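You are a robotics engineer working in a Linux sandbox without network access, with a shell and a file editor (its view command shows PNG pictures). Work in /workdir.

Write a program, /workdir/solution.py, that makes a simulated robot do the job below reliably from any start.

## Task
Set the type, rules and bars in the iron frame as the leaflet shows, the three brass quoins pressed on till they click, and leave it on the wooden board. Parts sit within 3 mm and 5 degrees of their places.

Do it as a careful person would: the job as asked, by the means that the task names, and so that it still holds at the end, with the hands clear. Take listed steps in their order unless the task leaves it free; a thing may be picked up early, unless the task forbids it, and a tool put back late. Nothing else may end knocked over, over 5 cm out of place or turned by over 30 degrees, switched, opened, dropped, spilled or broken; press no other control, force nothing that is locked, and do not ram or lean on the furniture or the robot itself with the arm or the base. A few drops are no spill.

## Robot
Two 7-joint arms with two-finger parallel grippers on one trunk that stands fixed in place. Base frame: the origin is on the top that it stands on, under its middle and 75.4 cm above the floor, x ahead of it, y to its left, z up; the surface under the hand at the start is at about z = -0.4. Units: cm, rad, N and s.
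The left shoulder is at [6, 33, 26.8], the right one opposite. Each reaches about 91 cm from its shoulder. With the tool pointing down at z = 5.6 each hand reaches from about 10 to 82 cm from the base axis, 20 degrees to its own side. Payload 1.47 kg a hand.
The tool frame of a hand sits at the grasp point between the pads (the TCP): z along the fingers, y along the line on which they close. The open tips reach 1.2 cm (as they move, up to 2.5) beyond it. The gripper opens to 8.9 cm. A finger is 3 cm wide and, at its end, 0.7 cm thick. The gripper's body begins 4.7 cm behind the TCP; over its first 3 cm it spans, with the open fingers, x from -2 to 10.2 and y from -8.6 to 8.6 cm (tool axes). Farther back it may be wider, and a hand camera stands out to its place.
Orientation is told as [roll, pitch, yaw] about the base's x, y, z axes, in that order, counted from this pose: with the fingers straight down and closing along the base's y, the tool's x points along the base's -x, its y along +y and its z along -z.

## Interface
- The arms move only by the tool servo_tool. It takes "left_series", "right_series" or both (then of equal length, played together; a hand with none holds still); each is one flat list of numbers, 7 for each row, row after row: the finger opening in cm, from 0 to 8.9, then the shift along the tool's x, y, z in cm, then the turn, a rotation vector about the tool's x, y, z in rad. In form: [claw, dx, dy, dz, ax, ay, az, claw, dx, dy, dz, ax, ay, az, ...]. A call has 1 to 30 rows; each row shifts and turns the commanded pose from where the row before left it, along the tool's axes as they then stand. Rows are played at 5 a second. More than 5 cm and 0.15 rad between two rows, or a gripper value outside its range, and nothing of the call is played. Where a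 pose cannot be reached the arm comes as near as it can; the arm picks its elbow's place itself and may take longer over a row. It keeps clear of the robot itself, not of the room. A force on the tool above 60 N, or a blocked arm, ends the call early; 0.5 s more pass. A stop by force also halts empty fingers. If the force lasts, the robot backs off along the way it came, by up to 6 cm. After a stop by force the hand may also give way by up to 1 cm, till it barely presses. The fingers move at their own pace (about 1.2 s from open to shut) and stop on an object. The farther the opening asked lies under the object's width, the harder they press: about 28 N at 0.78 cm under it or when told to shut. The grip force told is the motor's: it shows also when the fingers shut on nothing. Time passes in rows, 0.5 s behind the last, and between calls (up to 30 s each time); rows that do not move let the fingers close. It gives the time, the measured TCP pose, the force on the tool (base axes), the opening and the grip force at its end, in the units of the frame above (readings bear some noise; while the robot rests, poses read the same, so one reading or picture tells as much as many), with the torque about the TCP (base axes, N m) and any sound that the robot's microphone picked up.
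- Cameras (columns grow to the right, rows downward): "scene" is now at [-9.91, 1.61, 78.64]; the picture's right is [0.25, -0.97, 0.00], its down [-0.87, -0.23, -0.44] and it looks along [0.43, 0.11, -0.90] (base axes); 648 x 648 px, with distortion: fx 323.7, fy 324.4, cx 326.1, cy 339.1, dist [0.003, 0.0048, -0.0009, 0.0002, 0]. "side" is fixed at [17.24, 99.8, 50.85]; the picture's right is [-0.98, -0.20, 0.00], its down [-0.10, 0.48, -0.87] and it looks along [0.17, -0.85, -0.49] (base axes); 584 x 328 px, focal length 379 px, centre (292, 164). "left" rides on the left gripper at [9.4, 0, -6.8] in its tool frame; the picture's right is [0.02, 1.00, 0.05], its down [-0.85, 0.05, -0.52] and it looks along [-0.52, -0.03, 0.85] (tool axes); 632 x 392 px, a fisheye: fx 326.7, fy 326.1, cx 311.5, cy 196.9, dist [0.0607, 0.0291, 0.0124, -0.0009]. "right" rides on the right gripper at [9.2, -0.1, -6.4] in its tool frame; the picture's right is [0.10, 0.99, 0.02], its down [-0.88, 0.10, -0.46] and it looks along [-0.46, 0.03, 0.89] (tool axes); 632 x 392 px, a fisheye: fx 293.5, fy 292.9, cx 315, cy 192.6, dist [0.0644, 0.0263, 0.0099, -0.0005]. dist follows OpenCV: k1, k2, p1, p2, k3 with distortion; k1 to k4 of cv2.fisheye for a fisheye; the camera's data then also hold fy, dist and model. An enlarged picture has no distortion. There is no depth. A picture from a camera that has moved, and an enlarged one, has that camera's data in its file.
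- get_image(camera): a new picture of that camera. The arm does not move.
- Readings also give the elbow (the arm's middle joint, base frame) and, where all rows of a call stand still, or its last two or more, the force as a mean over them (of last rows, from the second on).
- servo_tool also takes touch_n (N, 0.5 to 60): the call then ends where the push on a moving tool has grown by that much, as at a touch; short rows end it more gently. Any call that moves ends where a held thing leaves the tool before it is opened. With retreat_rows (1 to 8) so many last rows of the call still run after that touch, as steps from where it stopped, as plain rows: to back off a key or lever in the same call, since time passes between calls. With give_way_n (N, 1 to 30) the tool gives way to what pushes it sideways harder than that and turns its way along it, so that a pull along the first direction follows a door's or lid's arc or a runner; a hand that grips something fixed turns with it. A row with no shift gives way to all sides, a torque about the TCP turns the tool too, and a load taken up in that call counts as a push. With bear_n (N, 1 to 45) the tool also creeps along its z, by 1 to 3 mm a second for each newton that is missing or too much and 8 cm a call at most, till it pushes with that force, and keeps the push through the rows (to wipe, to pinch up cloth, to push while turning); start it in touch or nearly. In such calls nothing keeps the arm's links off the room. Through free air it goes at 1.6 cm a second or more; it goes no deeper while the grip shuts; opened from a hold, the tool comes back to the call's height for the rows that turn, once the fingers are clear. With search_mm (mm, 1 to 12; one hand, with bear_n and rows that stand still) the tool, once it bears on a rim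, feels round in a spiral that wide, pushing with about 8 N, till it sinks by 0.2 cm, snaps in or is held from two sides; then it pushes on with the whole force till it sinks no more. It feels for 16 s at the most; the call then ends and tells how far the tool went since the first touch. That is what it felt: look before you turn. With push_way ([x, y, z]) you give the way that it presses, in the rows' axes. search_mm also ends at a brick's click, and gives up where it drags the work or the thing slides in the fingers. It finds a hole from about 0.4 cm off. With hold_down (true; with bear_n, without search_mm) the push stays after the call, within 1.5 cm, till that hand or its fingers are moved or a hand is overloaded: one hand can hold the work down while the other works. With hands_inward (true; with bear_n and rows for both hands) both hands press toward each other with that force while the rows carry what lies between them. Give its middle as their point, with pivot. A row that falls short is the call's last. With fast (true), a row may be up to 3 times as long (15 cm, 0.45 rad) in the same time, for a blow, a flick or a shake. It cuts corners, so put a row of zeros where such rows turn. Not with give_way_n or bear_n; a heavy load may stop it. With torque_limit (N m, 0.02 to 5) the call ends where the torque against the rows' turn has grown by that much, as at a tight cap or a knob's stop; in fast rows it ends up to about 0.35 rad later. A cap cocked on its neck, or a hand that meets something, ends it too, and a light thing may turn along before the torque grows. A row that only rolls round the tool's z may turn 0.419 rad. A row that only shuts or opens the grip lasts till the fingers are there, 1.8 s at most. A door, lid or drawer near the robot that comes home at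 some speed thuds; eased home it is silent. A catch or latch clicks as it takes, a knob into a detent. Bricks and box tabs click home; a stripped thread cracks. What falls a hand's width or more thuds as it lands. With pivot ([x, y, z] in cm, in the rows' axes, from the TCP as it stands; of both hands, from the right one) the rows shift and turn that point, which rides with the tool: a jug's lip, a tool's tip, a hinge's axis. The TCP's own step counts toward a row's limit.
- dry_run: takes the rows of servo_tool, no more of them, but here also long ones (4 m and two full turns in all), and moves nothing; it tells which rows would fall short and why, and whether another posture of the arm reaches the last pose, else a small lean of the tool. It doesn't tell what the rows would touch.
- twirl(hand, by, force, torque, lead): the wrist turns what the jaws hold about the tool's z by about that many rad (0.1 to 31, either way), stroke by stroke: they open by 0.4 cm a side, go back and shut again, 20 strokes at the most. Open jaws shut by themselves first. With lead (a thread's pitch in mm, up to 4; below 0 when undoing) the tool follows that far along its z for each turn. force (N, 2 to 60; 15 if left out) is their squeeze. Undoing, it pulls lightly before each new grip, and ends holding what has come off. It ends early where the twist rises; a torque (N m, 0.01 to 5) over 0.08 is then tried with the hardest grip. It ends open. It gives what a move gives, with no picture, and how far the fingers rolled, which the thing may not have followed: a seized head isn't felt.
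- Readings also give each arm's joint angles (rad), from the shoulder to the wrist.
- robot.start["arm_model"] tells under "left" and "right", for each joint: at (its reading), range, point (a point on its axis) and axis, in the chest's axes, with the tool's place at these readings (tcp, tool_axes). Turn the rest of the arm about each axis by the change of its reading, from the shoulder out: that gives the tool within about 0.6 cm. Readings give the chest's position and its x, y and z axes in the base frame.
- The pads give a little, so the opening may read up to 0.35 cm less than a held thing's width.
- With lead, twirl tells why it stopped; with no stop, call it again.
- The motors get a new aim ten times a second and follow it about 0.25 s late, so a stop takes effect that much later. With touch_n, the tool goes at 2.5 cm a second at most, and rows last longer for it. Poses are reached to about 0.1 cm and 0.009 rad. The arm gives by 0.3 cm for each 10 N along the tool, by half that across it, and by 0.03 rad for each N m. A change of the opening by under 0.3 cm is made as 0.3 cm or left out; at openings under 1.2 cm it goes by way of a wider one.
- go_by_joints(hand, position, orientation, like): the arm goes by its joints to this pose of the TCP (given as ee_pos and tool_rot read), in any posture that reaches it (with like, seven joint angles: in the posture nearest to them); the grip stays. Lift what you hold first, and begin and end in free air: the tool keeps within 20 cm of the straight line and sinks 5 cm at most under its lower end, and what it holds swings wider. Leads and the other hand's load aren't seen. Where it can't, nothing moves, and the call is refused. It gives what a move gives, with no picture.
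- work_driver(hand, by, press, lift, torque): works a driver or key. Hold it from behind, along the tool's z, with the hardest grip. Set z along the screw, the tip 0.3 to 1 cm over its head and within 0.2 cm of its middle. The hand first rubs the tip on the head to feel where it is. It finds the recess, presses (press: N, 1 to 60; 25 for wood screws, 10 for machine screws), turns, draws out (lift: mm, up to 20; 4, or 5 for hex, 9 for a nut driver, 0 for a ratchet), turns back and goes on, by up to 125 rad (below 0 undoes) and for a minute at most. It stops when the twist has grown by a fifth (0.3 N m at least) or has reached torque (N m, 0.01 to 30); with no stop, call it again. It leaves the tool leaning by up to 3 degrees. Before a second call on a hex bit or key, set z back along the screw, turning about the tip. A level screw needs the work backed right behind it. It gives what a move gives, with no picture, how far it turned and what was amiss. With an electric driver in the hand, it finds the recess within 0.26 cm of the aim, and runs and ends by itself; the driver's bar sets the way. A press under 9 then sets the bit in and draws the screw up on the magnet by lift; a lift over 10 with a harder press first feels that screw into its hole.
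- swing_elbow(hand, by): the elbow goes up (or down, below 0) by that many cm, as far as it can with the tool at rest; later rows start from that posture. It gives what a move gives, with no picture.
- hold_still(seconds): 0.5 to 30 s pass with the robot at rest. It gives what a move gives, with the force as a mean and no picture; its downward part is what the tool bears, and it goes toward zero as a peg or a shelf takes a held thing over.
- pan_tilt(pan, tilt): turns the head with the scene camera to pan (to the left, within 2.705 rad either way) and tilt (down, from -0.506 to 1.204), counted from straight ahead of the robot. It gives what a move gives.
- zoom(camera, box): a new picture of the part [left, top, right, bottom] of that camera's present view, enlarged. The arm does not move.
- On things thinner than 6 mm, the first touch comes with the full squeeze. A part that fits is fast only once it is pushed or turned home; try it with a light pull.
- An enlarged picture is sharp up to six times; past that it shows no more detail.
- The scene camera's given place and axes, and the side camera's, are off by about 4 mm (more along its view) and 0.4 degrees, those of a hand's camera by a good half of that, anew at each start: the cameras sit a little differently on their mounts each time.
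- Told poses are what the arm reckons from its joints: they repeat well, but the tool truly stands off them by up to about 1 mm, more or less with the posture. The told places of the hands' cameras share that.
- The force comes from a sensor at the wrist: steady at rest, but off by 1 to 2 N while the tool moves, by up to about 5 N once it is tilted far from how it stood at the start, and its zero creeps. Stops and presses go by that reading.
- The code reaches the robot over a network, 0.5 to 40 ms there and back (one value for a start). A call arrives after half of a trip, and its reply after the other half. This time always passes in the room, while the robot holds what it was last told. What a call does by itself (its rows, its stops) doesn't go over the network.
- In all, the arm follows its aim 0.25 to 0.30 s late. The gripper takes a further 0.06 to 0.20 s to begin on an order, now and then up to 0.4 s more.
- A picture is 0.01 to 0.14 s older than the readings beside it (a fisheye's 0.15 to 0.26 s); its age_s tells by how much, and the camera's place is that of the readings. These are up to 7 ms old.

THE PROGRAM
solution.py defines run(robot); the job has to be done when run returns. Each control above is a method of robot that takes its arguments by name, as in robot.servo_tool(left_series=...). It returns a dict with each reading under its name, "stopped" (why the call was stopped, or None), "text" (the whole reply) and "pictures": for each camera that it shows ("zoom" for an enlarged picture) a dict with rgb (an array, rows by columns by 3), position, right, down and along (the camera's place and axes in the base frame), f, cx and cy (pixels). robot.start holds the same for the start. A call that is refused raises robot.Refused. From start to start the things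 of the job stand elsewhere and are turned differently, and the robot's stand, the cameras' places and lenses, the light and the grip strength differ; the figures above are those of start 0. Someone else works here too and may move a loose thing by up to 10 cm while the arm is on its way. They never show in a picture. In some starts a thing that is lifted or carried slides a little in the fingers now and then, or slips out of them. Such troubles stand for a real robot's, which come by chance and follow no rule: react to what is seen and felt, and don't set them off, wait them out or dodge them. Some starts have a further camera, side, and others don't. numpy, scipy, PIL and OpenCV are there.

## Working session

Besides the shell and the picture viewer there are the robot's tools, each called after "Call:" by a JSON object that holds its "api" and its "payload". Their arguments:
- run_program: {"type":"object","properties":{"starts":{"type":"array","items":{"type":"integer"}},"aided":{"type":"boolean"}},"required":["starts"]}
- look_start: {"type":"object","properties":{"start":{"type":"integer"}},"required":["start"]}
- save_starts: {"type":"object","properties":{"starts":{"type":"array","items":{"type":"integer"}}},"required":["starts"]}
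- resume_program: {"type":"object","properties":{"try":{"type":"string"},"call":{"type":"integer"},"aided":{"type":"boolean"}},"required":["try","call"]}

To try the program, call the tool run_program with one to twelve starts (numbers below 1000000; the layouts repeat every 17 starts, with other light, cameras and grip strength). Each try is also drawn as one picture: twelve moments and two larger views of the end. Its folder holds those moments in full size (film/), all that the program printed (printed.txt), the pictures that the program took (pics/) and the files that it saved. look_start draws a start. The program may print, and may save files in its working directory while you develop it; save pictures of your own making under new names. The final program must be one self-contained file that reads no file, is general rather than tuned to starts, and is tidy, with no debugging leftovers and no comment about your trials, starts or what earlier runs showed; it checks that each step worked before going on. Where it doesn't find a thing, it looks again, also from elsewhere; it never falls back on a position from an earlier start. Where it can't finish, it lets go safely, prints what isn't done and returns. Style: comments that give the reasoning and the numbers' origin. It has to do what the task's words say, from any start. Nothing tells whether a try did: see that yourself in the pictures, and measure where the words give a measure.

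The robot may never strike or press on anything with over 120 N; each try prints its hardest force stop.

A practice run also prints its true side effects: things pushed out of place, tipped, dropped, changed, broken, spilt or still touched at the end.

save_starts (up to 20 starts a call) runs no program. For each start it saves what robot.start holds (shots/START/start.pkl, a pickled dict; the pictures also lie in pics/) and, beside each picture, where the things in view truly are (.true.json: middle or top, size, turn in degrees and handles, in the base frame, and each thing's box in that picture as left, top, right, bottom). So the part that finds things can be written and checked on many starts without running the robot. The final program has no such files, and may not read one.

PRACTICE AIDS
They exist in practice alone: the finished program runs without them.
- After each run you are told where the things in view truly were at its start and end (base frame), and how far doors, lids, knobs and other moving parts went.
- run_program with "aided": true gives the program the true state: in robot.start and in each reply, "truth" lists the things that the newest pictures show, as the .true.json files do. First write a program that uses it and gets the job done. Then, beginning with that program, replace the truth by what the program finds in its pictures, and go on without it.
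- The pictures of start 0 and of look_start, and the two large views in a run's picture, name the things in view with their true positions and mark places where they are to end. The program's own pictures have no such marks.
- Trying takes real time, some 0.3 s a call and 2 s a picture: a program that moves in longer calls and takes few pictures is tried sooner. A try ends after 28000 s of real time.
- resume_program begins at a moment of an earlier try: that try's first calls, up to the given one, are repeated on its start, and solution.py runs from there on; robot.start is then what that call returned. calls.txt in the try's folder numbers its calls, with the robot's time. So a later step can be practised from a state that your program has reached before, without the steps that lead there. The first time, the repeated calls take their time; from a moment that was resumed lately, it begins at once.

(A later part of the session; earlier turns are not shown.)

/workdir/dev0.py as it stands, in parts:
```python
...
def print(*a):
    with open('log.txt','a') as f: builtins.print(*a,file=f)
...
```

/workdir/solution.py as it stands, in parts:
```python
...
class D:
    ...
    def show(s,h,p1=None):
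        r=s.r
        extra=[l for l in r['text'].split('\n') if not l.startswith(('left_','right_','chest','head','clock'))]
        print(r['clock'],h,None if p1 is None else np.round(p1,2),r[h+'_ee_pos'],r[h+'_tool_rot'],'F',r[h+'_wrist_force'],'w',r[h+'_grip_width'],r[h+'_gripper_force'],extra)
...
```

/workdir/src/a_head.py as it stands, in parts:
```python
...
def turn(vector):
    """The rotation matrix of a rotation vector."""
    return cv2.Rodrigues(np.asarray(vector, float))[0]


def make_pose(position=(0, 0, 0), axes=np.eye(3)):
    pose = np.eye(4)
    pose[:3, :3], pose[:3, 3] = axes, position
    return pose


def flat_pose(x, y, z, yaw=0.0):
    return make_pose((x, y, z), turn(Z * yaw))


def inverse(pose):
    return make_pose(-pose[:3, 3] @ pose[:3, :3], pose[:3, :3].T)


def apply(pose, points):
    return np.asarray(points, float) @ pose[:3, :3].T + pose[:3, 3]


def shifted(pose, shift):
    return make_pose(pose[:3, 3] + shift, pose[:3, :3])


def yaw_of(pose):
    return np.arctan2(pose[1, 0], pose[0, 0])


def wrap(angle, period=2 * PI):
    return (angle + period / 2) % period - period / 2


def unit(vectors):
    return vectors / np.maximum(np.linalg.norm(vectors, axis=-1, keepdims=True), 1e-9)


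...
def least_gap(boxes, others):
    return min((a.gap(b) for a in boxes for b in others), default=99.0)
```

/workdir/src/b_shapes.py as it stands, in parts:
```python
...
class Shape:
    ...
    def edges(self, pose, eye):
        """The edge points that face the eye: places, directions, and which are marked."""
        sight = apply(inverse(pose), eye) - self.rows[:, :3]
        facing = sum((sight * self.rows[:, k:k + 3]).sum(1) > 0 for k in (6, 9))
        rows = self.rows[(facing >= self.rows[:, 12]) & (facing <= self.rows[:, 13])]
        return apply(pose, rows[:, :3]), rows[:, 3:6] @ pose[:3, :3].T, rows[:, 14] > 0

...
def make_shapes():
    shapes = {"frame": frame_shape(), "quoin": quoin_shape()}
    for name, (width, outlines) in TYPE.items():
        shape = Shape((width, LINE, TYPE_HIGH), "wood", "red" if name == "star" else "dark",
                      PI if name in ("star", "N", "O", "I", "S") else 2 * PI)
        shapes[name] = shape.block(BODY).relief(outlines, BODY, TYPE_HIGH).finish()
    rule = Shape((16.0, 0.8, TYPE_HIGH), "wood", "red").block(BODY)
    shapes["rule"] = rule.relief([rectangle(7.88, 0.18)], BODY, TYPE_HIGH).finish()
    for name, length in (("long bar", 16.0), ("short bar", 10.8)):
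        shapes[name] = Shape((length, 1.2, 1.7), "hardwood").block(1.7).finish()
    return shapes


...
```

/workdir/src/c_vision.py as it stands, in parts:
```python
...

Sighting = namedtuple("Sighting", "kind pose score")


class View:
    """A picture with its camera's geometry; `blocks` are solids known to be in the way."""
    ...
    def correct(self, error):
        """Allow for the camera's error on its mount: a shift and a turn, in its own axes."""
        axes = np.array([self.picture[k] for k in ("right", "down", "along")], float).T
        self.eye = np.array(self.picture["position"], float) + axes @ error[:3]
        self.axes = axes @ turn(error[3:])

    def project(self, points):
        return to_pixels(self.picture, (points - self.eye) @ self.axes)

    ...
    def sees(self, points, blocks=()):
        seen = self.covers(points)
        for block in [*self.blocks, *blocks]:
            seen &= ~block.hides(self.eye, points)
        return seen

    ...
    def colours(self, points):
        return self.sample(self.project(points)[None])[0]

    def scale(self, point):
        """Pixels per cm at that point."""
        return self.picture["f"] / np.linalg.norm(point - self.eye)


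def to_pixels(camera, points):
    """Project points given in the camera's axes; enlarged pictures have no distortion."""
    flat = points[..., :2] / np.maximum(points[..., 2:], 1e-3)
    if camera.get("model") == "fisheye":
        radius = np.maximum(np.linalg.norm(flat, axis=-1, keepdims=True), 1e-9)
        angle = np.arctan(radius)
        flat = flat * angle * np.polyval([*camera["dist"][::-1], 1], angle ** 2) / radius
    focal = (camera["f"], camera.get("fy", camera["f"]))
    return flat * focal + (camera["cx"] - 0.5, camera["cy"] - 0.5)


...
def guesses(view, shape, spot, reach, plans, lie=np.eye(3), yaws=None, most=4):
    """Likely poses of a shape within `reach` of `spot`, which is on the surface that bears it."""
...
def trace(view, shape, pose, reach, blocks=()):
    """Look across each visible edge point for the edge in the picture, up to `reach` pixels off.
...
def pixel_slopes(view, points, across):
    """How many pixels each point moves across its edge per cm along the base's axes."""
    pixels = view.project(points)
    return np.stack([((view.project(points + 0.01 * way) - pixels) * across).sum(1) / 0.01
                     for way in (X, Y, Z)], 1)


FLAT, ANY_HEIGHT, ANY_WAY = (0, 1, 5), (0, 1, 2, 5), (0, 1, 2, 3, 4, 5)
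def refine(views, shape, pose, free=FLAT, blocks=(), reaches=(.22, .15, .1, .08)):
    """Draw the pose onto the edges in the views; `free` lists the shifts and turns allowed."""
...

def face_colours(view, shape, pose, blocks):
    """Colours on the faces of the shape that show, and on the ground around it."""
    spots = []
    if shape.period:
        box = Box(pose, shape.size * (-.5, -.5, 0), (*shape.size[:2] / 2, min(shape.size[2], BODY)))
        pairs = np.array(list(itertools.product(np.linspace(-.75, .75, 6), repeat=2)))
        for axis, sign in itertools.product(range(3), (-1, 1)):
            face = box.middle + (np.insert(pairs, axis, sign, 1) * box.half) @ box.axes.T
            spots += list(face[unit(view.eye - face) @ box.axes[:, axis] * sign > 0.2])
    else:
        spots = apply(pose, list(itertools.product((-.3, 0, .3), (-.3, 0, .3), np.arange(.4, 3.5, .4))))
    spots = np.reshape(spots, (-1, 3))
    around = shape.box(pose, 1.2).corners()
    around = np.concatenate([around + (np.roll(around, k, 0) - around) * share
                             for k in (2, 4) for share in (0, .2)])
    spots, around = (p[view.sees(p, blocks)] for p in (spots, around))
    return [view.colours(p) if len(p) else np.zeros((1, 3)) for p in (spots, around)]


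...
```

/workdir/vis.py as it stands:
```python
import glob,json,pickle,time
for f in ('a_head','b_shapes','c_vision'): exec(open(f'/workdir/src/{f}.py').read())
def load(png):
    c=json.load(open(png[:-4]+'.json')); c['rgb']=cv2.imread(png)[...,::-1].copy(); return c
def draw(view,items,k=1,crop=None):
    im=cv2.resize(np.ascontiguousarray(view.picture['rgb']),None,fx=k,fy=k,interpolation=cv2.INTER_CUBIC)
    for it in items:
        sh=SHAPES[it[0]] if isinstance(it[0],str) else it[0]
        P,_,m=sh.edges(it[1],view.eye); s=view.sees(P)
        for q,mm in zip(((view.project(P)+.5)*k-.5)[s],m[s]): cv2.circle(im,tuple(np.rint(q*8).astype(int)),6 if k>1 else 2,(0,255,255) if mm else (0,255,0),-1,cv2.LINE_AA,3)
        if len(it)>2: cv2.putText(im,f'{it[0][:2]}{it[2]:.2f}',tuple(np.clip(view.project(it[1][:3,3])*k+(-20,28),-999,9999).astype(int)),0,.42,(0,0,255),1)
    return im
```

```bash
cd /workdir; cat > t2.py <<'EOF'
from vis import *
rows=pickle.load(open('cands.pkl','rb'))
np.set_printoptions(precision=2,suppress=True,linewidth=200)
W=np.array([np.percentile(r[5][:,0]-r[5][:,2],70) for r in rows if r[1] and r[3]!='frame']); print('wood',np.percentile(W,[0,5,50,100]))
print('false wood',np.array([np.percentile(r[5][:,0]-r[5][:,2],70) for r in rows if not r[1] and SHAPES[r[3]].stuff=='wood' and r[3]!='rule' and r[2]>.5]))
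for stuff in('hardwood','brass'):
  for r in rows:
    if SHAPES[r[3]].stuff==stuff and r[2]>(.61 if stuff[0]=='h' else .52) and r[0] in (0,1,2,4,8,12,16):
        a,b=r[5],r[6]; print(r[0],r[3][:2],r[4][:2,3].round().astype(int),np.array([r[2],np.median(a[:,0]-a[:,1]),np.median(a[:,1]-a[:,2]),np.percentile(a[:,1],20)-np.median(b[:,1]),np.median(b[:,0]-b[:,1]),np.median(b[:,1]-b[:,2])]))
EOF
python3 t2.py
```

```text
wood [0.4  0.46 0.7  1.02]
false wood [ 0.03  0.41  0.17  0.19 -0.03  0.12 -0.04  0.26  0.26  0.    0.59  0.33  0.49  0.31  0.3   0.31  0.06 -0.03  0.37  0.46  0.47  0.56  0.11]
0 lo [27 -9] [ 0.87  0.23  0.22 -1.13  0.18  0.29]
0 sh [ 31 -24] [ 0.76  0.3   0.31 -1.22  0.15  0.28]
0 lo [ 35 -11] [ 0.68  0.36  0.38 -1.05  0.19  0.29]
0 lo [21 17] [ 0.66  0.16  0.25 -0.86  0.19  0.3 ]
1 lo [26 -8] [ 0.74  0.07  0.05 -0.59  0.19  0.21]
1 lo [ 20 -17] [ 0.63  0.01 -0.02 -1.12  0.01 -0.  ]
2 sh [ 45 -38] [ 0.93  0.31  0.23 -1.42  0.22  0.15]
2 lo [28  3] [ 0.84  0.05 -0.02 -0.94  0.23  0.14]
2 sh [ 24 -14] [ 0.79  0.   -0.06 -1.03  0.2   0.11]
2 lo [ 35 -28] [ 0.72  0.26  0.13 -0.91  0.22  0.13]
4 sh [ 20 -15] [ 0.8  -0.06  0.04 -1.    0.05  0.16]
4 lo [26  0] [ 0.79 -0.02  0.08 -0.71  0.08  0.32]
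4 sh [ 28 -31] [ 0.68  0.17  0.26 -1.05  0.09  0.28]
8 lo [28 22] [ 0.81 -0.07  0.   -0.62  0.1   0.18]
8 lo [19 15] [ 0.78 -0.04  0.02 -0.78  0.09  0.2 ]
8 sh [ 26 -23] [ 0.78  0.21  0.15 -1.28  0.12  0.23]
8 sh [20  2] [ 0.68 -0.03  0.03 -0.97  0.1   0.19]
8 sh [ 47 -15] [ 0.65 -0.    0.07 -0.59  0.03  0.14]
8 lo [21 -9] [ 0.65  0.19  0.15 -0.96  0.12  0.22]
12 sh [ 34 -39] [ 0.8   0.28  0.28 -1.29  0.16  0.27]
12 lo [ 28 -24] [ 0.77  0.23  0.18 -1.22  0.16  0.15]
16 sh [ 23 -26] [ 0.79  0.32  0.25 -1.24  0.27  0.27]
16 lo [ 34 -13] [ 0.78  0.41  0.39 -1.03  0.27  0.31]
16 lo [29 20] [ 0.77 -0.01 -0.05 -0.65  0.28  0.24]
16 lo [ 20 -11] [ 0.63  0.31  0.21 -1.18  0.28  0.27]
0 qu [ 16 -16] [ 0.8   0.09  0.24 -0.61  0.17  0.29]
0 qu [ 20 -10] [ 0.79  0.13  0.3  -0.52  0.17  0.29]
0 qu [21 -4] [ 0.77  0.13  0.3  -0.58  0.19  0.3 ]
0 qu [50 -2] [ 0.53  0.26  0.36 -0.66  0.14  0.2 ]
1 qu [ 51 -33] [ 0.53  0.24  0.3  -0.1   0.05  0.04]
2 qu [ 28 -25] [ 0.79  0.39  0.56 -0.71  0.22  0.15]
2 qu [ 30 -36] [ 0.78  0.46  0.59 -0.88  0.21  0.16]
2 qu [ 29 -30] [ 0.73  0.42  0.56 -0.86  0.22  0.14]
4 qu [ 21 -27] [ 0.75  0.14  0.58 -0.6   0.08  0.31]
4 qu [ 51 -21] [ 0.67  0.15  0.44 -0.45 -0.03  0.11]
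8 qu [14 -8] [ 0.77  0.04  0.16 -0.55  0.11  0.23]
8 qu [ 12 -14] [ 0.73  0.04  0.12 -0.64  0.11  0.24]
8 qu [15 -3] [ 0.7   0.06  0.36 -0.54  0.12  0.25]
8 qu [51  1] [ 0.65  0.16  0.24 -0.28  0.13  0.22]
8 qu [50 -2] [ 0.6   0.18  0.27 -0.47 -0.01  0.07]
8 qu [ 48 -12] [ 0.53  0.2   0.31 -0.12  0.05  0.08]
12 qu [ 22 -21] [ 0.84  0.28  0.66 -0.6   0.16  0.3 ]
12 qu [ 22 -27] [ 0.8   0.31  0.7  -0.68  0.16  0.29]
12 qu [ 23 -32] [ 0.74  0.38  0.76 -0.77  0.16  0.28]
16 qu [ 13 -16] [ 0.83  0.11  0.12 -0.6   0.27  0.29]
16 qu [ 15 -10] [ 0.8   0.09  0.11 -0.53  0.27  0.27]
16 qu [16 -5] [ 0.7   0.13  0.35 -0.45  0.28  0.3 ]
16 qu [50 -7] [ 0.57  0.28  0.22 -0.26  0.3   0.19]
16 qu [51 -5] [ 0.57  0.29  0.23 -0.94  0.09  0.04]
16 qu [ 51 -18] [ 0.56  0.29  0.35 -0.14  0.23  0.16]
16 qu [ 50 -20] [ 0.56  0.31  0.36 -0.36  0.13  0.04]
16 qu [51  5] [ 0.55  0.18  0.14 -0.25  0.12  0.06]
```

```bash
cd /workdir; python3 - <<'EOF'
p='src/c_vision.py'; s=open(p).read()
s=s[:s.index('def face_colours')]+'''def right_colour(view, shape, pose, blocks):
    """Whether the faces in sight have roughly the colour of the shape's stuff."""
    if shape.period:
        box = Box(pose, shape.size * (-.5, -.5, 0), (*shape.size[:2] / 2, min(shape.size[2], BODY)))
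        pairs = np.array(list(itertools.product(np.linspace(-.8, .8, 6), repeat=2)))
        spots = np.zeros((0, 3))
        for axis, sign in itertools.product(range(3), (-1, 1)):
            face = box.middle + (np.insert(pairs, axis, sign, 1) * box.half) @ box.axes.T
            spots = np.r_[spots, face[unit(view.eye - face) @ box.axes[:, axis] * sign > 0.2]]
    else:
        spots = apply(pose, list(itertools.product((-.4, 0, .4), (-.4, 0, .4), (.8, 1.6, 2.4, 3))))
    spots = spots[view.sees(spots, blocks)]
    if shape.stuff == "iron" or len(spots) < 5:
        return True
    red, green, blue = view.colours(spots).T
    # Iron and paper are grey, give or take 0.1 of colour cast; wood and brass are well beyond that.
    if shape.stuff == "hardwood":
        return np.percentile(red - green, 70) > 0.09
    return np.percentile(red - blue, 85) > 0.2


def judge(view, shape, pose, blocks=()):
    """From 0 to 1: how well the view bears out the shape at that pose."""
    reach = max(1.3, 0.08 * view.scale(pose[:3, 3]))
    traced = trace(view, shape, pose, reach, blocks)
    if not traced or not right_colour(view, shape, pose, blocks):
        return 0.0
    points, _, found, sure, marked, in_sight = traced
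    support = sure / (1 + (found / reach) ** 4)
    overall = np.mean([support[group].mean() for group in (marked, ~marked) if group.sum() > 5])
    # A thing that fits along its sides but lacks an end is a piece of something else.
    local = apply(inverse(pose), points)[:, :2] / shape.size[:2]
    side = np.c_[local, -local].argmax(1)
    weakest = min(support[side == k].mean() for k in range(4) if (side == k).sum() > 2)
    return (0.75 * overall + 0.25 * weakest) * min(1.0, 0.6 + 0.7 * in_sight)


def in_sight(view, shape, pose, blocks=()):
    """The share of the shape's edges that the view would show."""
    return view.sees(shape.edges(pose, view.eye)[0], blocks).mean()


def relocate(view, shape, pose, reach, blocks=(), free=FLAT):
    """The best fit, and its score, within `reach` and a few degrees of a known pose."""
    box = shape.box(pose)
    spot = (*box.middle[:2], box.corners()[:, 2].min())
    yaws = np.arange(-3, 4) * 0.25 / box.half.max() if shape.period else [0]
    starts = [pose] + guesses(view, shape, spot, reach, {}, pose[:3, :3], yaws, most=3)
    fits = [refine([view], shape, start, free, blocks) for start in starts]
    return max(((fit, judge(view, shape, fit, blocks)) for fit in fits), key=lambda f: f[1])


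def calibrate(views, pose):
    """Fit a hand camera's mounting error and the frame's pose together; gives both.

    The views look from different sides, so an error of the mount moves the frame
    differently in each.  The frame's height has to be known, by touch.
    """
    error = np.zeros(6)
    prior = np.r_[0, 0, 0, [0.25 ** -2] * 3, [0.005 ** -2] * 3]    # told: some 2.5 mm, 0.25 degrees
    for reach in (.6, .45, .3, .2, .15, .1, .1):
        normal, wanted = np.diag(prior + 1e-3), -prior * np.r_[0, 0, 0, error]
        for view in views:
            view.correct(error)
            pixels = max(1.5, reach * view.scale(pose[:3, 3]))
            points, across, found, sure, _, _ = trace(view, SHAPES["frame"], pose, pixels)
            slopes = pixel_slopes(view, points, across)
            slopes = np.c_[slopes[:, :2], np.cross(points - pose[:3, 3], slopes)[:, 2],
                           -slopes @ view.axes, -np.cross(points - view.eye, slopes) @ view.axes]
            # The points of one picture share the arm's error, so ten count as one.
            weights = 0.1 * sure / (1 + (2 * found / pixels) ** 2)
            normal += slopes.T @ (slopes * weights[:, None])
            wanted += slopes.T @ (found * weights)
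        step = np.linalg.solve(normal, wanted)
        pose = flat_pose(*(pose[:2, 3] + step[:2]), pose[2, 3], yaw_of(pose) + step[2])
        error += step[3:]
    return error, pose


'''
s=s.replace('Sighting = namedtuple("Sighting", "kind pose score")\n','SURE, LIKELY = 0.64, 0.5        # scores for finding a thing anew, and again where it was expected\n')
open(p,'w').write(s)
EOF
cat > src/d_arm.py <<'EOF'
# ---------------------------------------------------------------- the arms

WIDE = 8.9
DOWN = np.diag([-1.0, 1.0, -1.0])       # the tool's axes at zero roll, pitch and yaw
SHOULDERS = {"left": np.array([6.0, 33.0]), "right": np.array([6.0, -33.0])}
# A finger is a plate with a rib on its back that starts a little above the tip.
FINGER_HALF, PLATE, RIB_HALF, RIB, RIB_START = 1.55, 0.68, 0.8, 1.25, 0.7


def tip_reach(opening):
    """How far the tips stand beyond the TCP: they swing on 5.47 cm links, from 1.2 to 2.5."""
    return 2.5 - 5.47 + np.sqrt(5.47 ** 2 - (opening / 2 - 0.9) ** 2)


def tool_axes(heading, lean=0.0):
    """Fingers down at this yaw; a lean above 0 raises the camera's side of the hand."""
    return turn(Z * heading) @ DOWN @ turn(Y * lean)


def heading_of(pose):
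    return np.arctan2(-pose[0, 1], pose[1, 1])


def finger_boxes(pose, opening, closed=None, grow=0.0):
    """The room that the fingers take between the openings `closed` and `opening`."""
    closed = opening if closed is None else closed
    inner, outer, tip = closed / 2 - grow, opening / 2 + grow, tip_reach(closed) + grow
    return [Box(pose, (-half - grow, side * inner, tip - 4.5),
                (half + grow, side * (outer + thick), tip - start))
            for half, thick, start in ((FINGER_HALF, PLATE, 0), (RIB_HALF, RIB, RIB_START))
            for side in (-1, 1)]


def palm_boxes(pose, opening):
    """The fingers' linkages, the gripper's body and the camera."""
    knuckle = tip_reach(opening) - 4.0
    links = [Box(pose, (-1.4, side * (opening / 2 - 0.2), -9),
                 (1.4, side * (opening / 2 + out), knuckle - back))
             for out, back in ((1.8, 0), (4.2, 1.2)) for side in (-1, 1)]
    return links + [Box(pose, (-3.8, -5.2, -18), (3.2, 5.2, -4.7)),
                    Box(pose, (7.6, -2, -9.5), (11, 2, -5.6))]


class Arm:
    """One arm.  `aim` follows the pose that the robot was last told, from which rows count."""

    def __init__(self, robot, name):
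        self.robot, self.name, self.shoulder = robot, name, SHOULDERS[name]
        self.side = np.sign(self.shoulder[1])
        self.reply = robot.start
        self.aim, self.claw = self.pose, WIDE
        model = robot.start["arm_model"][name]
        self.wrist_sense = -np.sign(np.dot(model["axis"][6], np.array(model["tool_axes"])[2]))
        self.lens = robot.start["pictures"][name]
        axes = np.array([self.lens[k] for k in ("right", "down", "along")]).T
        self.mount = inverse(self.pose) @ make_pose(self.lens["position"], axes)
        self.camera_error = np.zeros(6)
        self.level = None       # the board's height as this arm feels it

    @property
    def pose(self):
        axes = Rotation.from_euler("xyz", self.reply[self.name + "_tool_rot"]).as_matrix()
        return make_pose(self.reply[self.name + "_ee_pos"], axes @ DOWN)

    @property
    def opening(self):
        return self.reply[self.name + "_grip_width"]

    def rows(self, goals, claw, step, spin):
        rows, start = [], self.aim
        for goal, length in zip(goals, np.broadcast_to(step, len(goals))):
            shift = goal[:3, 3] - start[:3, 3]
            twist = Rotation.from_matrix(start[:3, :3].T @ goal[:3, :3]).as_rotvec()
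            n = int(np.ceil(max(np.linalg.norm(shift) / length, np.linalg.norm(twist) / spin, 0.1)))
            for k in range(n):
                axes = start[:3, :3] @ turn(twist * k / n)
                rows.append([claw, *(shift @ axes / n), *(twist / n)])
            start = goal
        return rows

    def series(self, rows):
        return {self.name + "_series": [float(value) for row in rows for value in row]}

    def move(self, *goals, claw=None, step=4.0, rest=0, **options):
        """Go through the poses in straight lines, `step` cm a row; True if the tool got there."""
        self.claw = self.claw if claw is None else float(np.clip(claw, 0, WIDE))
        rows = self.rows(goals, self.claw, step, 0.145) + [[self.claw] + [0] * 6] * rest
        goal = goals[-1] if goals else self.aim
        for k in range(0, len(rows), 30):
            self.reply = self.robot.servo_tool(**self.series(rows[k:k + 30]), **options)
            if self.reply["stopped"]:
                break
        miss = inverse(goal) @ self.pose
        twist = Rotation.from_matrix(miss[:3, :3]).as_rotvec()
        if self.reply["stopped"] or np.linalg.norm(miss[:3, 3]) > 0.4 or np.linalg.norm(twist) > 0.04:
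            self.aim = self.pose
            return False
        # Each arrival is off by a chance half millimetre; only a lasting offset is taken over.
        self.aim = goal @ make_pose(0.3 * miss[:3, 3], turn(0.3 * twist)) if goals else goal
        return True

    def grip(self, opening):
        self.move(claw=opening, rest=1)

    def polar(self, pose):
        """Bearing and distance from the shoulder, and the wrist's winding from 0 to 2 pi.

        The last joint's two ends both lie where the camera is on the shoulder's side.
        """
        x, y = pose[:2, 3] - self.shoulder
        bearing = np.arctan2(y, x)
        return np.array([bearing, np.hypot(x, y), (heading_of(pose) - bearing) % (2 * PI)])

    def route(self, goal, height):
        """Poses up to `height`, round the arm's base and down, turning the way the wrist allows."""
        start, end = self.polar(self.aim), self.polar(goal)
        wrist = PI + self.wrist_sense * self.reply[self.name + "_joint angles"][6]
        start[2] = wrist + wrap(start[2] - wrist)
        if abs(start[2] + wrap(end[2] - start[2]) - PI) < PI + 0.15:
            end[2] = start[2] + wrap(end[2] - start[2])
        tilts = [turn(-Z * heading_of(pose)) @ pose[:3, :3] for pose in (self.aim, goal)]
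        twist = Rotation.from_matrix(tilts[0].T @ tilts[1]).as_rotvec()
        heights = max(self.aim[2, 3], height), max(goal[2, 3], height)
        swing, _, wind = end - start
        n = int(np.ceil(max(abs(swing), abs(swing + wind), 0.1) / 0.42))
        poses = []
        for share in np.linspace(0, 1, n + 1):
            bearing, radius, winding = start + (end - start) * share
            # A hand that turns needs some 24 cm from the shoulder's axis to clear the arm's base.
            radius = max(radius, 24) if 0 < share < 1 else radius
            x, y = self.shoulder + radius * np.array([np.cos(bearing), np.sin(bearing)])
            poses.append(make_pose((x, y, np.interp(share, (0, 1), heights)),
                                   turn(Z * (bearing + winding)) @ tilts[0] @ turn(twist * share)))
        return poses[int(heights[0] - self.aim[2, 3] < 0.05):] + [goal] * int(heights[1] > goal[2, 3])

    def travel(self, goal, height, claw=None):
        # Two rows of rest, because a picture is up to a quarter second older than the readings.
        return self.move(*self.route(goal, height), claw=claw, rest=2)

    def can_follow(self, goals, claw):
        try:
            reply = self.robot.dry_run(**self.series(self.rows(goals, claw, 99, 9)))
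        except self.robot.Refused:
            return False
        return "fall short" not in reply["text"]

    def park(self, bearing=0.7):
        """Stand off to the arm's own side, in a plain posture with the elbow up."""
        x, y = self.shoulder + 32 * np.array([np.cos(bearing), self.side * np.sin(bearing)])
        goal = make_pose((x, y, 26), tool_axes(self.side * (bearing + PI / 2)))
        if np.linalg.norm(goal - self.pose) < 0.5:
            return
        if not (self.can_follow(self.route(goal, 14), self.claw) and self.travel(goal, 14)):
            self.move(shifted(self.aim, Z * max(0, 18 - self.aim[2, 3])))
            try:
                self.reply = self.robot.go_by_joints(
                    hand=self.name, position=[float(x), float(y), 26.0],
                    orientation=[0.0, 0.0, float(heading_of(goal))],
                    like=[-bearing, -0.4, 0, 2.4, 0, 1.1, -PI / 2])
            except self.robot.Refused:
                pass
            self.aim = self.pose

    def outline(self):
        return finger_boxes(self.pose, self.opening, grow=0.12) + palm_boxes(self.pose, self.opening)

    def look(self, box=None):
        """A view from the hand's camera; with `box`, that part of it enlarged."""
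        if box is None:
            picture = self.robot.get_image(camera=self.name)["pictures"][self.name]
        else:
            picture = self.robot.zoom(camera=self.name, box=box)["pictures"]["zoom"]
        view = View(picture, self.outline())
        view.correct(self.camera_error)
        return view


EOF
cat > src/e_bench.py <<'EOF'
# ---------------------------------------------------------------- what lies where

class Trouble(Exception):
    """A step did not work; the message says what was seen or felt."""


class Part:
    """A part, with its pose in the base frame or, once it is set, in the frame's axes."""

    def __init__(self, kind, pose):
        self.kind, self.shape, self.pose = kind, SHAPES[kind], pose

    def box(self, grow=0.0):
        return self.shape.box(self.pose, grow)


def leaflet():
    """The parts at their places in the frame, in the order of the leaflet's steps 2 to 10."""
    places, down = [], 0.0

    def put(kind, right, down, yaw=0.0):
        places.append(Part(kind, flat_pose(CORNER[0] + right, CORNER[1] - down, BED, yaw)))

    for line in ("rule", "star,N,E,P,O,star", "rule", "O,I,D,U,T,S", "rule"):
        right = 0.0
        for kind in line.split(","):
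            width, depth, _ = SHAPES[kind].size
            put(kind, right + width / 2, down + depth / 2)
            right += width
        down += depth
    half = SHAPES["long bar"].size[1] / 2
    put("long bar", right / 2, down + half)
    put("short bar", right + half, down / 2, PI / 2)
    return places + [Part("quoin", flat_pose(x, y, BED)) for x, y in PINS]


PLACES = leaflet()


class Bench:
    """Keeps track of the frame, the loose parts and the parts that are set."""

    def __init__(self, robot):
        self.robot = robot
        self.arms = [Arm(robot, name) for name in SHOULDERS]
        self.frame, self.board = None, None
        self.level = 0.5        # the board's top, good to 1 cm until it has been felt
        self.loose, self.set = [], []

    # -- solids

    def frame_boxes(self):
        x, y, top = np.array(FRAME_SIZE) * (0.5, 0.5, 1)
        walls = [Box(self.frame, (s * x, s * y, 0), (s * a, s * b, top))
                 for a, b in ((-x, y - WALL), (x - WALL, -y)) for s in (-1, 1)]
        return walls + [Box(self.frame, (a - PIN_RADIUS, b - PIN_RADIUS, 0),
                            (a + PIN_RADIUS, b + PIN_RADIUS, BED + PIN_HIGH)) for a, b in PINS]

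    def solids(self, but=None, near=None, within=12.0, grow=0.0):
        """The frame and all parts except `but`; with `near`, only those around that point."""
        boxes = [part.box(grow) for part in self.loose if part is not but]
        boxes += [part.shape.box(self.frame @ part.pose, grow) for part in self.set if part is not but]
        boxes += self.frame_boxes()
        if near is None:
            return boxes
        point = Box(make_pose(near), (0, 0, 0), (0, 0, 0))
        return [box for box in boxes if box.gap(point) < within]

    def in_the_way(self, part, pose=None):
        """What may hide some of a part from a camera."""
        box = part.shape.box(part.pose if pose is None else pose)
        return [other for other in self.solids(part, grow=-0.12) if other.gap(box) < 3]

    def fixtures(self):
        """The leaflet, which leans back behind the board, and the foot of the head's pole."""
        return [Box(self.board @ make_pose((0, 16.5, 0), turn(-X * 0.25)), (-27, 0, -2), (27, 9, 32)),
                Box(np.eye(4), (-7, -5.5, -2), (5.5, 5.5, 9)), Box(np.eye(4), (-9, -3, 7), (7, 3, 30))]

    def nearest_arm(self, point):
        return min(self.arms, key=lambda arm: np.linalg.norm(point[:2] - arm.shoulder))

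    def make_way(self, arm):
        for other in self.arms:
            if other is not arm:
                other.park()

    # -- searching

    def lookouts(self):
        """Ever more views of the table, each with the spots in it that are worth searching."""
        for arm in self.arms:
            arm.park(0.15)      # turned farther out, a shoulder would hide the board from the head
        self.robot.pan_tilt(pan=0.0, tilt=1.15)
        head = View(self.robot.get_image(camera="scene")["pictures"]["scene"])
        for middle in (0, 38, -38):
            # Enlarged to 56 cm a side, a picture has about ten pixels to the cm.
            corners = head.project(np.array([(x, middle + y, 2) for x in (-3, 53) for y in (-27, 27)]))
            box = np.clip([corners.min(0), corners.max(0)], 0, head.log.shape[1::-1])
            picture = self.robot.zoom(camera="scene", box=box.ravel().tolist())["pictures"]["zoom"]
            yield View(picture), [(x, middle + y) for x in (12, 38) for y in (-11, 11)], 13
        # The arms' bases hide what lies behind them, so the hands look back from outside.
        for bearing in (0.45, -0.35, 1.2, -1.1):
            for arm in self.arms:
                out = turn(Z * arm.side * bearing) @ X
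                self.make_way(arm)
                arm.travel(make_pose((*(arm.shoulder + 27 * out[:2]), 26),
                                     tool_axes(arm.side * bearing + PI)), 20, WIDE)
                rows, columns = arm.lens["rgb"].shape[:2]
                view = arm.look([0.2 * columns, 0.0, 0.8 * columns, 0.6 * rows])
                yield view, [arm.shoulder + (far * out + aside * np.cross(Z, out))[:2]
                             for far in (13, 30) for aside in (-9, 9)], 11

    def missing(self):
        kinds = [place.kind for place in PLACES]
        for part in self.loose + self.set:
            kinds.remove(part.kind)
        return kinds

    def discover(self, view, spots, reach):
        """Search a view for upright parts that are not accounted for."""
        found = []
        for spot in spots:
            plans = {}
            for kind in sorted(set(self.missing())):
                for pose in guesses(view, SHAPES[kind], (*spot, self.level), reach, plans, most=6):
                    part = Part(kind, pose)
                    if self.has_room(part):
                        blocks = self.in_the_way(part)
                        part.pose = refine([view], part.shape, pose, FLAT, blocks)
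                        found.append((judge(view, part.shape, part.pose, blocks), part))
        # A bar fits on a rule, and the short bar on the long one: the richer shape goes first.
        found.sort(key=lambda f: -f[0] - 0.12 * bool(f[1].shape.ink) - 0.015 * f[1].shape.size[0])
        for score, part in found:
            if score > SURE and part.kind in self.missing() and self.has_room(part):
                self.loose.append(part)

    def has_room(self, part):
        """Whether a part could lie there; what shows behind the board is print on the leaflet."""
        x, y, _ = apply(inverse(self.board), part.box().middle)
        return (y < 16 or abs(x) > 27) and least_gap([part.box()], self.solids(part)) > -0.55

    def survey(self, views=None):
        for view, spots, reach in views or self.lookouts():
            self.discover(view, spots, reach)
            if not self.missing():
                break

    def find_frame(self, views):
        """Go through the views till one shows the frame; gives those that were used up."""
        shape, used = SHAPES["frame"], []
        for view, spots, reach in views:
            used.append((view, spots, reach))
            starts = [pose @ flat_pose(0, 0, 0, yaw) for spot in spots for yaw in (0, PI)
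                      for pose in guesses(view, shape, (*spot, self.level), reach, {}, most=1)]
            fits = [refine([view], shape, start) for start in starts]
            scores = [judge(view, shape, fit) for fit in fits]
            if max(scores, default=0) > SURE:
                self.frame = fits[np.argmax(scores)]
                return used
        raise Trouble("the iron frame is nowhere to be seen")

    def follow_frame(self, arm, view):
        """Measure the frame anew in a hand's view; False if it is not where it was."""
        pose = shifted(self.frame, Z * (arm.level - self.frame[2, 3]))
        blocks = [part.shape.box(self.frame @ part.pose, 0.1) for part in self.set]
        blocks += [part.box(0.1) for part in self.loose if part.box().gap(SHAPES["frame"].box(pose)) < 3]
        pose, score = relocate(view, SHAPES["frame"], pose, 1.5, blocks)
        if score > LIKELY:
            self.frame = pose
        return score > LIKELY

    # -- getting ready

    def calibrate_arm(self, arm):
        """Feel the frame's floor, then look at the frame from four sides to true the camera."""
        shape = SHAPES["frame"]

        def look_from(quarter, height, aside):
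            axes = tool_axes(yaw_of(self.frame) + PI / 2 + arm.side * quarter * PI / 2)
            arm.travel(make_pose(self.frame[:3, 3] + axes @ (2.5, aside, -height), axes), 10, WIDE)
            return arm.look()

        self.make_way(arm)
        views = [look_from(0.4, 17, 0)]
        pose, score = relocate(views[0], shape, self.frame, 4, free=ANY_HEIGHT)
        if score < LIKELY:
            raise Trouble("the frame is not where it was seen")
        self.frame = pose
        floor = make_pose(apply(pose, (0, 0, BED + tip_reach(2))), arm.aim[:3, :3])
        arm.move(shifted(floor, Z * 3), claw=2, step=2.5)
        if arm.move(shifted(floor, Z), shifted(floor, -Z), step=(0.45, 0.12), touch_n=3):
            raise Trouble("the frame's floor was not felt")
        level = arm.pose[2, 3] - tip_reach(2) - BED
        arm.move(shifted(floor, Z * 5))
        if abs(level - pose[2, 3]) > 1:
            raise Trouble("the frame's floor is not at the height at which it was seen")
        self.level = arm.level = self.frame[2, 3] = level
        views += [look_from(*stand) for stand in ((1, 12, 4), (2, 9, -4), (2, 16, 5), (3, 12, 3))]
        if min(in_sight(view, shape, self.frame) for view in views) < 0.2:
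            raise Trouble("the hand cannot look at the frame from all sides")
        arm.camera_error, self.frame = calibrate(views, self.frame)
        if min(judge(view, shape, self.frame) for view in views) < LIKELY:
            arm.camera_error = np.zeros(6)
            raise Trouble("the views of the frame do not agree")

    def get_ready(self):
        views = self.lookouts()
        used = self.find_frame(views)
        # The frame is laid out 2 cm short of the middle of the 82 x 30 cm board.
        self.board = self.frame @ flat_pose(0, 2, 0)
        self.survey(itertools.chain(used, views))
        for arm in self.arms:
            for tries_left in (2, 1, 0):
                try:
                    self.calibrate_arm(arm)
                    break
                except Trouble:
                    if not tries_left:
                        raise
                    self.find_frame(self.lookouts())


EOF
cat > src/z_dev.py <<'EOF'


# ======== development logging (not part of the final program)
import time as _t, builtins as _b, pickle as _p, traceback as _tb
_N=[0]
def log(*a):
    with open('log.txt','a') as f: _b.print(*a,file=f)
def print(*a): log('PRINT',*a)
def P(p):
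    if p is None: return None
    return '(%.2f %.2f %.2f y%.1f t%.0f)'%(*p[:3,3],np.degrees(yaw_of(p)),np.degrees(np.arccos(np.clip(p[2,2],-1,1))))
def _name(shape): return [k for k,v in SHAPES.items() if v is shape][0]
class Spy:
    def __init__(s,r): s._r=r; s.start=r.start; s.Refused=r.Refused
    def __getattr__(s,n):
        f=getattr(s._r,n)
        def g(**k):
            _N[0]+=1
            try: r=f(**k)
            except s._r.Refused as e: log('#%d'%_N[0],n,'REFUSED',e); raise
            hs=[h for h in('left','right') if h+'_series' in k or k.get('hand')==h]
            ex=[l[:170] for l in r['text'].split('\n') if not l.startswith(('left_','right_','chest','head','clock','left joints','right joints'))]
            o={a:b for a,b in k.items() if 'series' not in a and a!='box'}
            if hs and n!='dry_run':
                for h in hs: log('#%d'%_N[0],r['clock'],h[0].upper(),r[h+'_ee_pos'],np.degrees(r[h+'_tool_rot']).round().astype(int).tolist(),'F',r[h+'_wrist_force'],'w',r[h+'_grip_width'],r[h+'_gripper_force'],'J',np.round(r[h+'_joint angles'],1)[[0,2,6]].tolist(),o or '',ex or '')
            else: log('#%d'%_N[0],n,o or '',ex if n=='dry_run' else '')
            for pic in r.get('pictures',{}).values(): pic['call']=_N[0]
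            return r
        return g
def _wrap(owner,name,say):
    f=owner[name] if isinstance(owner,dict) else getattr(owner,name)
    def g(*a,**k):
        t=_t.process_time(); r=f(*a,**k); m=say(r,*a,**k)
        if m: log('   ',name,m,'%.1fs'%(_t.process_time()-t))
        return r
    if isinstance(owner,dict): owner[name]=g
    else: setattr(owner,name,g)
def _rel(r,view,shape,pose,*a,**k):
    with open('fits.pkl','ab') as f: _p.dump((view.picture.get('call'),view.eye,view.axes,_name(shape),pose,r[0],r[1]),f)
    return '%s %s %.2f d%.2f'%(_name(shape),P(r[0]),r[1],np.linalg.norm((r[0]-pose)[:3,3]))
_wrap(globals(),'relocate',_rel)
_wrap(globals(),'calibrate',lambda r,views,p:'%s %s %s %s'%(r[0][:3].round(2),np.degrees(r[0][3:]).round(2),P(r[1]),[('%.2f'%judge(v,SHAPES['frame'],r[1]),(refine([v],SHAPES['frame'],r[1],ANY_HEIGHT)-r[1])[:3,3].round(2).tolist()) for v in views]))
_wrap(Bench,'discover',lambda r,s,*a:'missing %s'%s.missing())
_wrap(Bench,'survey',lambda r,s,*a:' '.join(p.kind+P(p.pose) for p in s.loose))
_run=run
def run(robot):
    t=_t.time()
    try: _run(Spy(robot))
    except Exception: log(_tb.format_exc()); _b.print('CRASH',_tb.format_exc()[-400:])
    log('real',round(_t.time()-t),'cpu',round(_t.process_time()))
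EOF
cat > /tmp/exp.py <<'EOF'
def run(robot):
    b=Bench(robot); b.get_ready(); a=b.arms[1]
    for q,offs in ((1,(.45,.6,.75,.9,1.05,1.2,1.35)),(0,(1.3,1.4,1.5,1.6,1.7))):
        ax=tool_axes(yaw_of(b.frame)+PI/2-q*PI/2)
        for o in offs:
            g=make_pose(apply(b.frame,(0,CORNER[1]-o,BED+tip_reach(0))),ax)
            a.travel(shifted(g,Z*1.9),0,0); a.move(shifted(g,-Z*.3),step=.15,touch_n=2)
            l=apply(inverse(b.frame),a.pose[:3,3]); log('PROFILE',q,round(CORNER[1]-l[1],2),'tip below wall top',round(2-(l[2]-tip_reach(0)),2))
            a.move(shifted(g,Z*2))
        a.travel(shifted(g,Z*8),0,WIDE); b.follow_frame(a,a.look())
    g=make_pose(apply(b.frame,(0,CORNER[1]-2.2,BED+.5+tip_reach(0))),ax); a.travel(g,0,0)
    for i in range(12): a.move(shifted(g,b.frame[:3,1]*(.3+.1*i)),rest=2)
    a.travel(shifted(g,Z*8),0,WIDE); b.follow_frame(a,a.look())
EOF
cat src/[a-e]_*.py /tmp/exp.py src/z_dev.py > solution.py; python3 -c "import solution"
```

```text
(no output)
```

Call:
{"api": "run_program", "payload": {"starts": [8]}}

```text
start 8: the program ran to its end; ended at 168 s after 97 calls; force stops 0; side effects: none; picture: runs/007_start8/film.png
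truly, at the start (base frame, cm): iron frame middle [25.6, 11.4, 1.7], turned -104.0 degrees; wooden board top [27.5, 10.9, -0.2], turned -104.0 degrees; wooden rule middle [35.4, 4.5, 1.9], turned 79.0 degrees; star ornament middle [32.2, 32.8, 1.9], turned 79.0 degrees; wood letter n middle [25.2, 43.9, 1.9], turned 165.0 degrees; wood letter e middle [13.8, 42.5, 1.0], turned 158.0 degrees; wood letter p middle [40.9, 27.4, 1.9], turned 71.0 degrees; wood letter o middle [41.0, 18.6, 1.9], turned -54.0 degrees; star ornament middle [23.6, 35.3, 1.9], turned 94.0 degrees; wooden rule middle [28.7, -11.6, 1.9], turned 81.0 degrees; wood letter o middle [33.8, 45.0, 1.9], turned 169.0 degrees; wood letter i middle [23.1, 27.9, 1.9], turned -104.0 degrees; wood letter d middle [30.7, 26.0, 1.9], turned -104.0 degrees; wood letter u middle [43.8, 40.4, 1.9], turned -17.0 degrees; wood letter t middle [40.1, 34.2, 1.9], turned -120.0 degrees; wood letter s middle [35.1, 37.2, 1.9], turned 77.0 degrees
truly, at the end (base frame, cm): iron frame middle [26.4, 11.2, 1.7], turned -104.0 degrees; wooden board top [27.5, 10.9, -0.2], turned -104.0 degrees; wooden rule middle [35.8, 4.5, 1.9], turned 79.0 degrees; star ornament middle [32.6, 32.8, 1.9], turned 79.0 degrees; wood letter n middle [25.6, 43.9, 1.9], turned 165.0 degrees; wood letter e middle [13.8, 42.5, 1.0], turned 158.0 degrees; wood letter p middle [41.2, 27.3, 1.9], turned 71.0 degrees; wood letter o middle [41.4, 18.5, 1.9], turned -54.0 degrees; star ornament middle [24.0, 35.2, 1.9], turned 94.0 degrees; wooden rule middle [29.0, -11.6, 1.9], turned 81.0 degrees; wood letter o middle [34.2, 45.0, 1.9], turned 170.0 degrees; wood letter i middle [23.4, 27.9, 1.9], turned -104.0 degrees; wood letter d middle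 [31.1, 26.0, 1.9], turned -104.0 degrees; wood letter u middle [44.2, 40.4, 1.9], turned -17.0 degrees; wood letter t middle [40.4, 34.2, 1.9], turned -120.0 degrees; wood letter s middle [35.4, 37.2, 1.9], turned 77.0 degrees
```

```bash
cd /workdir; R=$(ls -d runs/* | tail -1); grep -v '^#' $R/log.txt | cut -c1-900; grep '^#' $R/log.txt | tail -14 | cut -c1-80
```

```text
    discover missing ['star', 'N', 'E', 'P', 'star', 'O', 'I', 'D', 'U', 'T', 'S'] 4.0s
    discover missing ['E', 'star'] 2.7s
    discover missing ['E', 'star'] 0.5s
    discover missing [] 0.4s
    survey rule(24.17 -10.05 0.50 y76.4 t0) rule(35.78 4.90 0.50 y78.9 t0) rule(28.89 -11.73 0.50 y81.2 t0) O(41.34 19.12 0.50 y126.8 t0) short bar(25.51 -22.73 0.50 y160.1 t0) long bar(20.88 -8.99 0.50 y81.4 t0) quoin(13.68 -8.30 0.50 y0.0 t0) quoin(12.37 -13.85 0.50 y0.0 t0) quoin(15.04 -2.80 0.50 y0.0 t0) O(30.86 26.65 0.50 y76.6 t0) T(40.36 35.00 0.50 y-120.0 t0) S(35.26 38.01 0.50 y77.5 t0) star(32.42 33.56 0.50 y79.5 t0) I(23.12 28.54 0.50 y76.5 t0) P(41.15 28.11 0.50 y70.8 t0) U(44.13 41.31 0.50 y-16.6 t0) N(25.26 44.80 0.50 y165.6 t0) D(34.02 45.90 0.50 y169.1 t0) star(23.53 35.03 0.50 y94.4 t0) E(14.38 42.50 0.50 y157.6 t0) 7.7s
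    relocate frame (25.74 11.59 0.75 y-103.8 t0) 0.63 d0.34 0.1s
    calibrate [-0.05 -0.16 -0.04] [-0.19 -0.09  0.09] (25.63 11.30 0.78 y-103.9 t0) [('0.76', [-0.01, -0.01, 0.01]), ('0.75', [0.0, 0.02, 0.04]), ('0.82', [-0.0, 0.0, 0.0]), ('0.71', [-0.04, -0.03, -0.1]), ('0.76', [-0.02, -0.01, -0.04])] 0.1s
    relocate frame (25.59 11.47 1.11 y-103.9 t0) 0.70 d0.38 0.1s
    calibrate [-0.17  0.    0.43] [ 0.08  0.04 -0.05] (25.57 11.33 0.75 y-103.9 t0) [('0.66', [0.02, -0.04, -0.02]), ('0.73', [-0.0, 0.03, 0.02]), ('0.71', [-0.01, -0.02, 0.0]), ('0.73', [-0.03, 0.02, -0.08]), ('0.71', [-0.02, -0.01, 0.07])] 0.1s
PROFILE 1 0.44 tip below wall top 0.02
PROFILE 1 0.7 tip below wall top 0.78
PROFILE 1 0.7 tip below wall top 0.82
PROFILE 1 0.85 tip below wall top 0.81
PROFILE 1 1.08 tip below wall top 0.82
PROFILE 1 1.19 tip below wall top 0.83
PROFILE 1 1.34 tip below wall top 1.54
    relocate frame (25.57 11.34 0.75 y-104.0 t0) 0.74 d0.01 0.1s
PROFILE 0 1.32 tip below wall top 0.03
PROFILE 0 1.39 tip below wall top 0.03
PROFILE 0 1.46 tip below wall top 1.51
PROFILE 0 1.63 tip below wall top 1.51
PROFILE 0 1.7 tip below wall top 1.52
    relocate frame (25.60 11.34 0.75 y-103.9 t0) 0.76 d0.03 0.1s
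    relocate frame (26.31 11.19 0.75 y-103.9 t0) 0.73 d0.72 0.1s
real 248 cpu 18
#84 154.1 R [30.65, 10.08, 4.18] [0, 0, -14] F [0.1, -0.1, 0.1] w 0.0 15.8 J [0.
#85 155.2 R [30.64, 10.08, 4.18] [0, 0, -14] F [-0.2, 0.0, 0.0] w 0.0 15.9 J [0.
#86 156.4 R [30.84, 10.08, 4.19] [0, 0, -14] F [-0.1, 0.1, 0.1] w 0.0 15.5 J [0.
#87 157.5 R [30.95, 10.0, 4.15] [0, 0, -14] F [0.0, -0.1, 0.1] w 0.0 16.1 J [0.5
#88 158.6 R [30.95, 10.0, 4.15] [0, 0, -14] F [0.2, 0.0, -0.1] w 0.0 15.8 J [0.5
#89 159.7 R [31.0, 10.02, 4.16] [0, 0, -14] F [-2.3, -0.4, 0.7] w 0.0 15.9 J [0.
#90 160.9 R [30.99, 10.0, 4.17] [0, 0, -14] F [-3.3, 1.0, 0.4] w 0.0 22.3 J [0.5
#91 162.0 R [30.99, 10.0, 4.17] [0, 0, -14] F [-6.5, 0.6, 1.5] w 0.0 22.1 J [0.5
#92 163.1 R [30.99, 10.01, 4.17] [0, 0, -14] F [-9.0, 1.1, 1.9] w 0.0 22.3 J [0.
#93 164.2 R [31.46, 9.89, 4.2] [0, 0, -14] F [-8.9, 1.1, 1.8] w 0.0 21.5 J [0.5,
#94 165.3 R [31.49, 9.88, 4.2] [0, 0, -14] F [-10.1, 1.0, 2.0] w 0.0 21.9 J [0.5
#95 166.5 R [31.66, 9.89, 4.2] [0, 0, -14] F [-8.9, 1.6, 1.3] w 0.0 21.6 J [0.5,
#96 168.0 R [30.79, 10.01, 12.16] [0, -1, -14] F [0.0, 0.0, -0.4] w 8.84 0.1 J [
#97 get_image {'camera': 'right'} 
```

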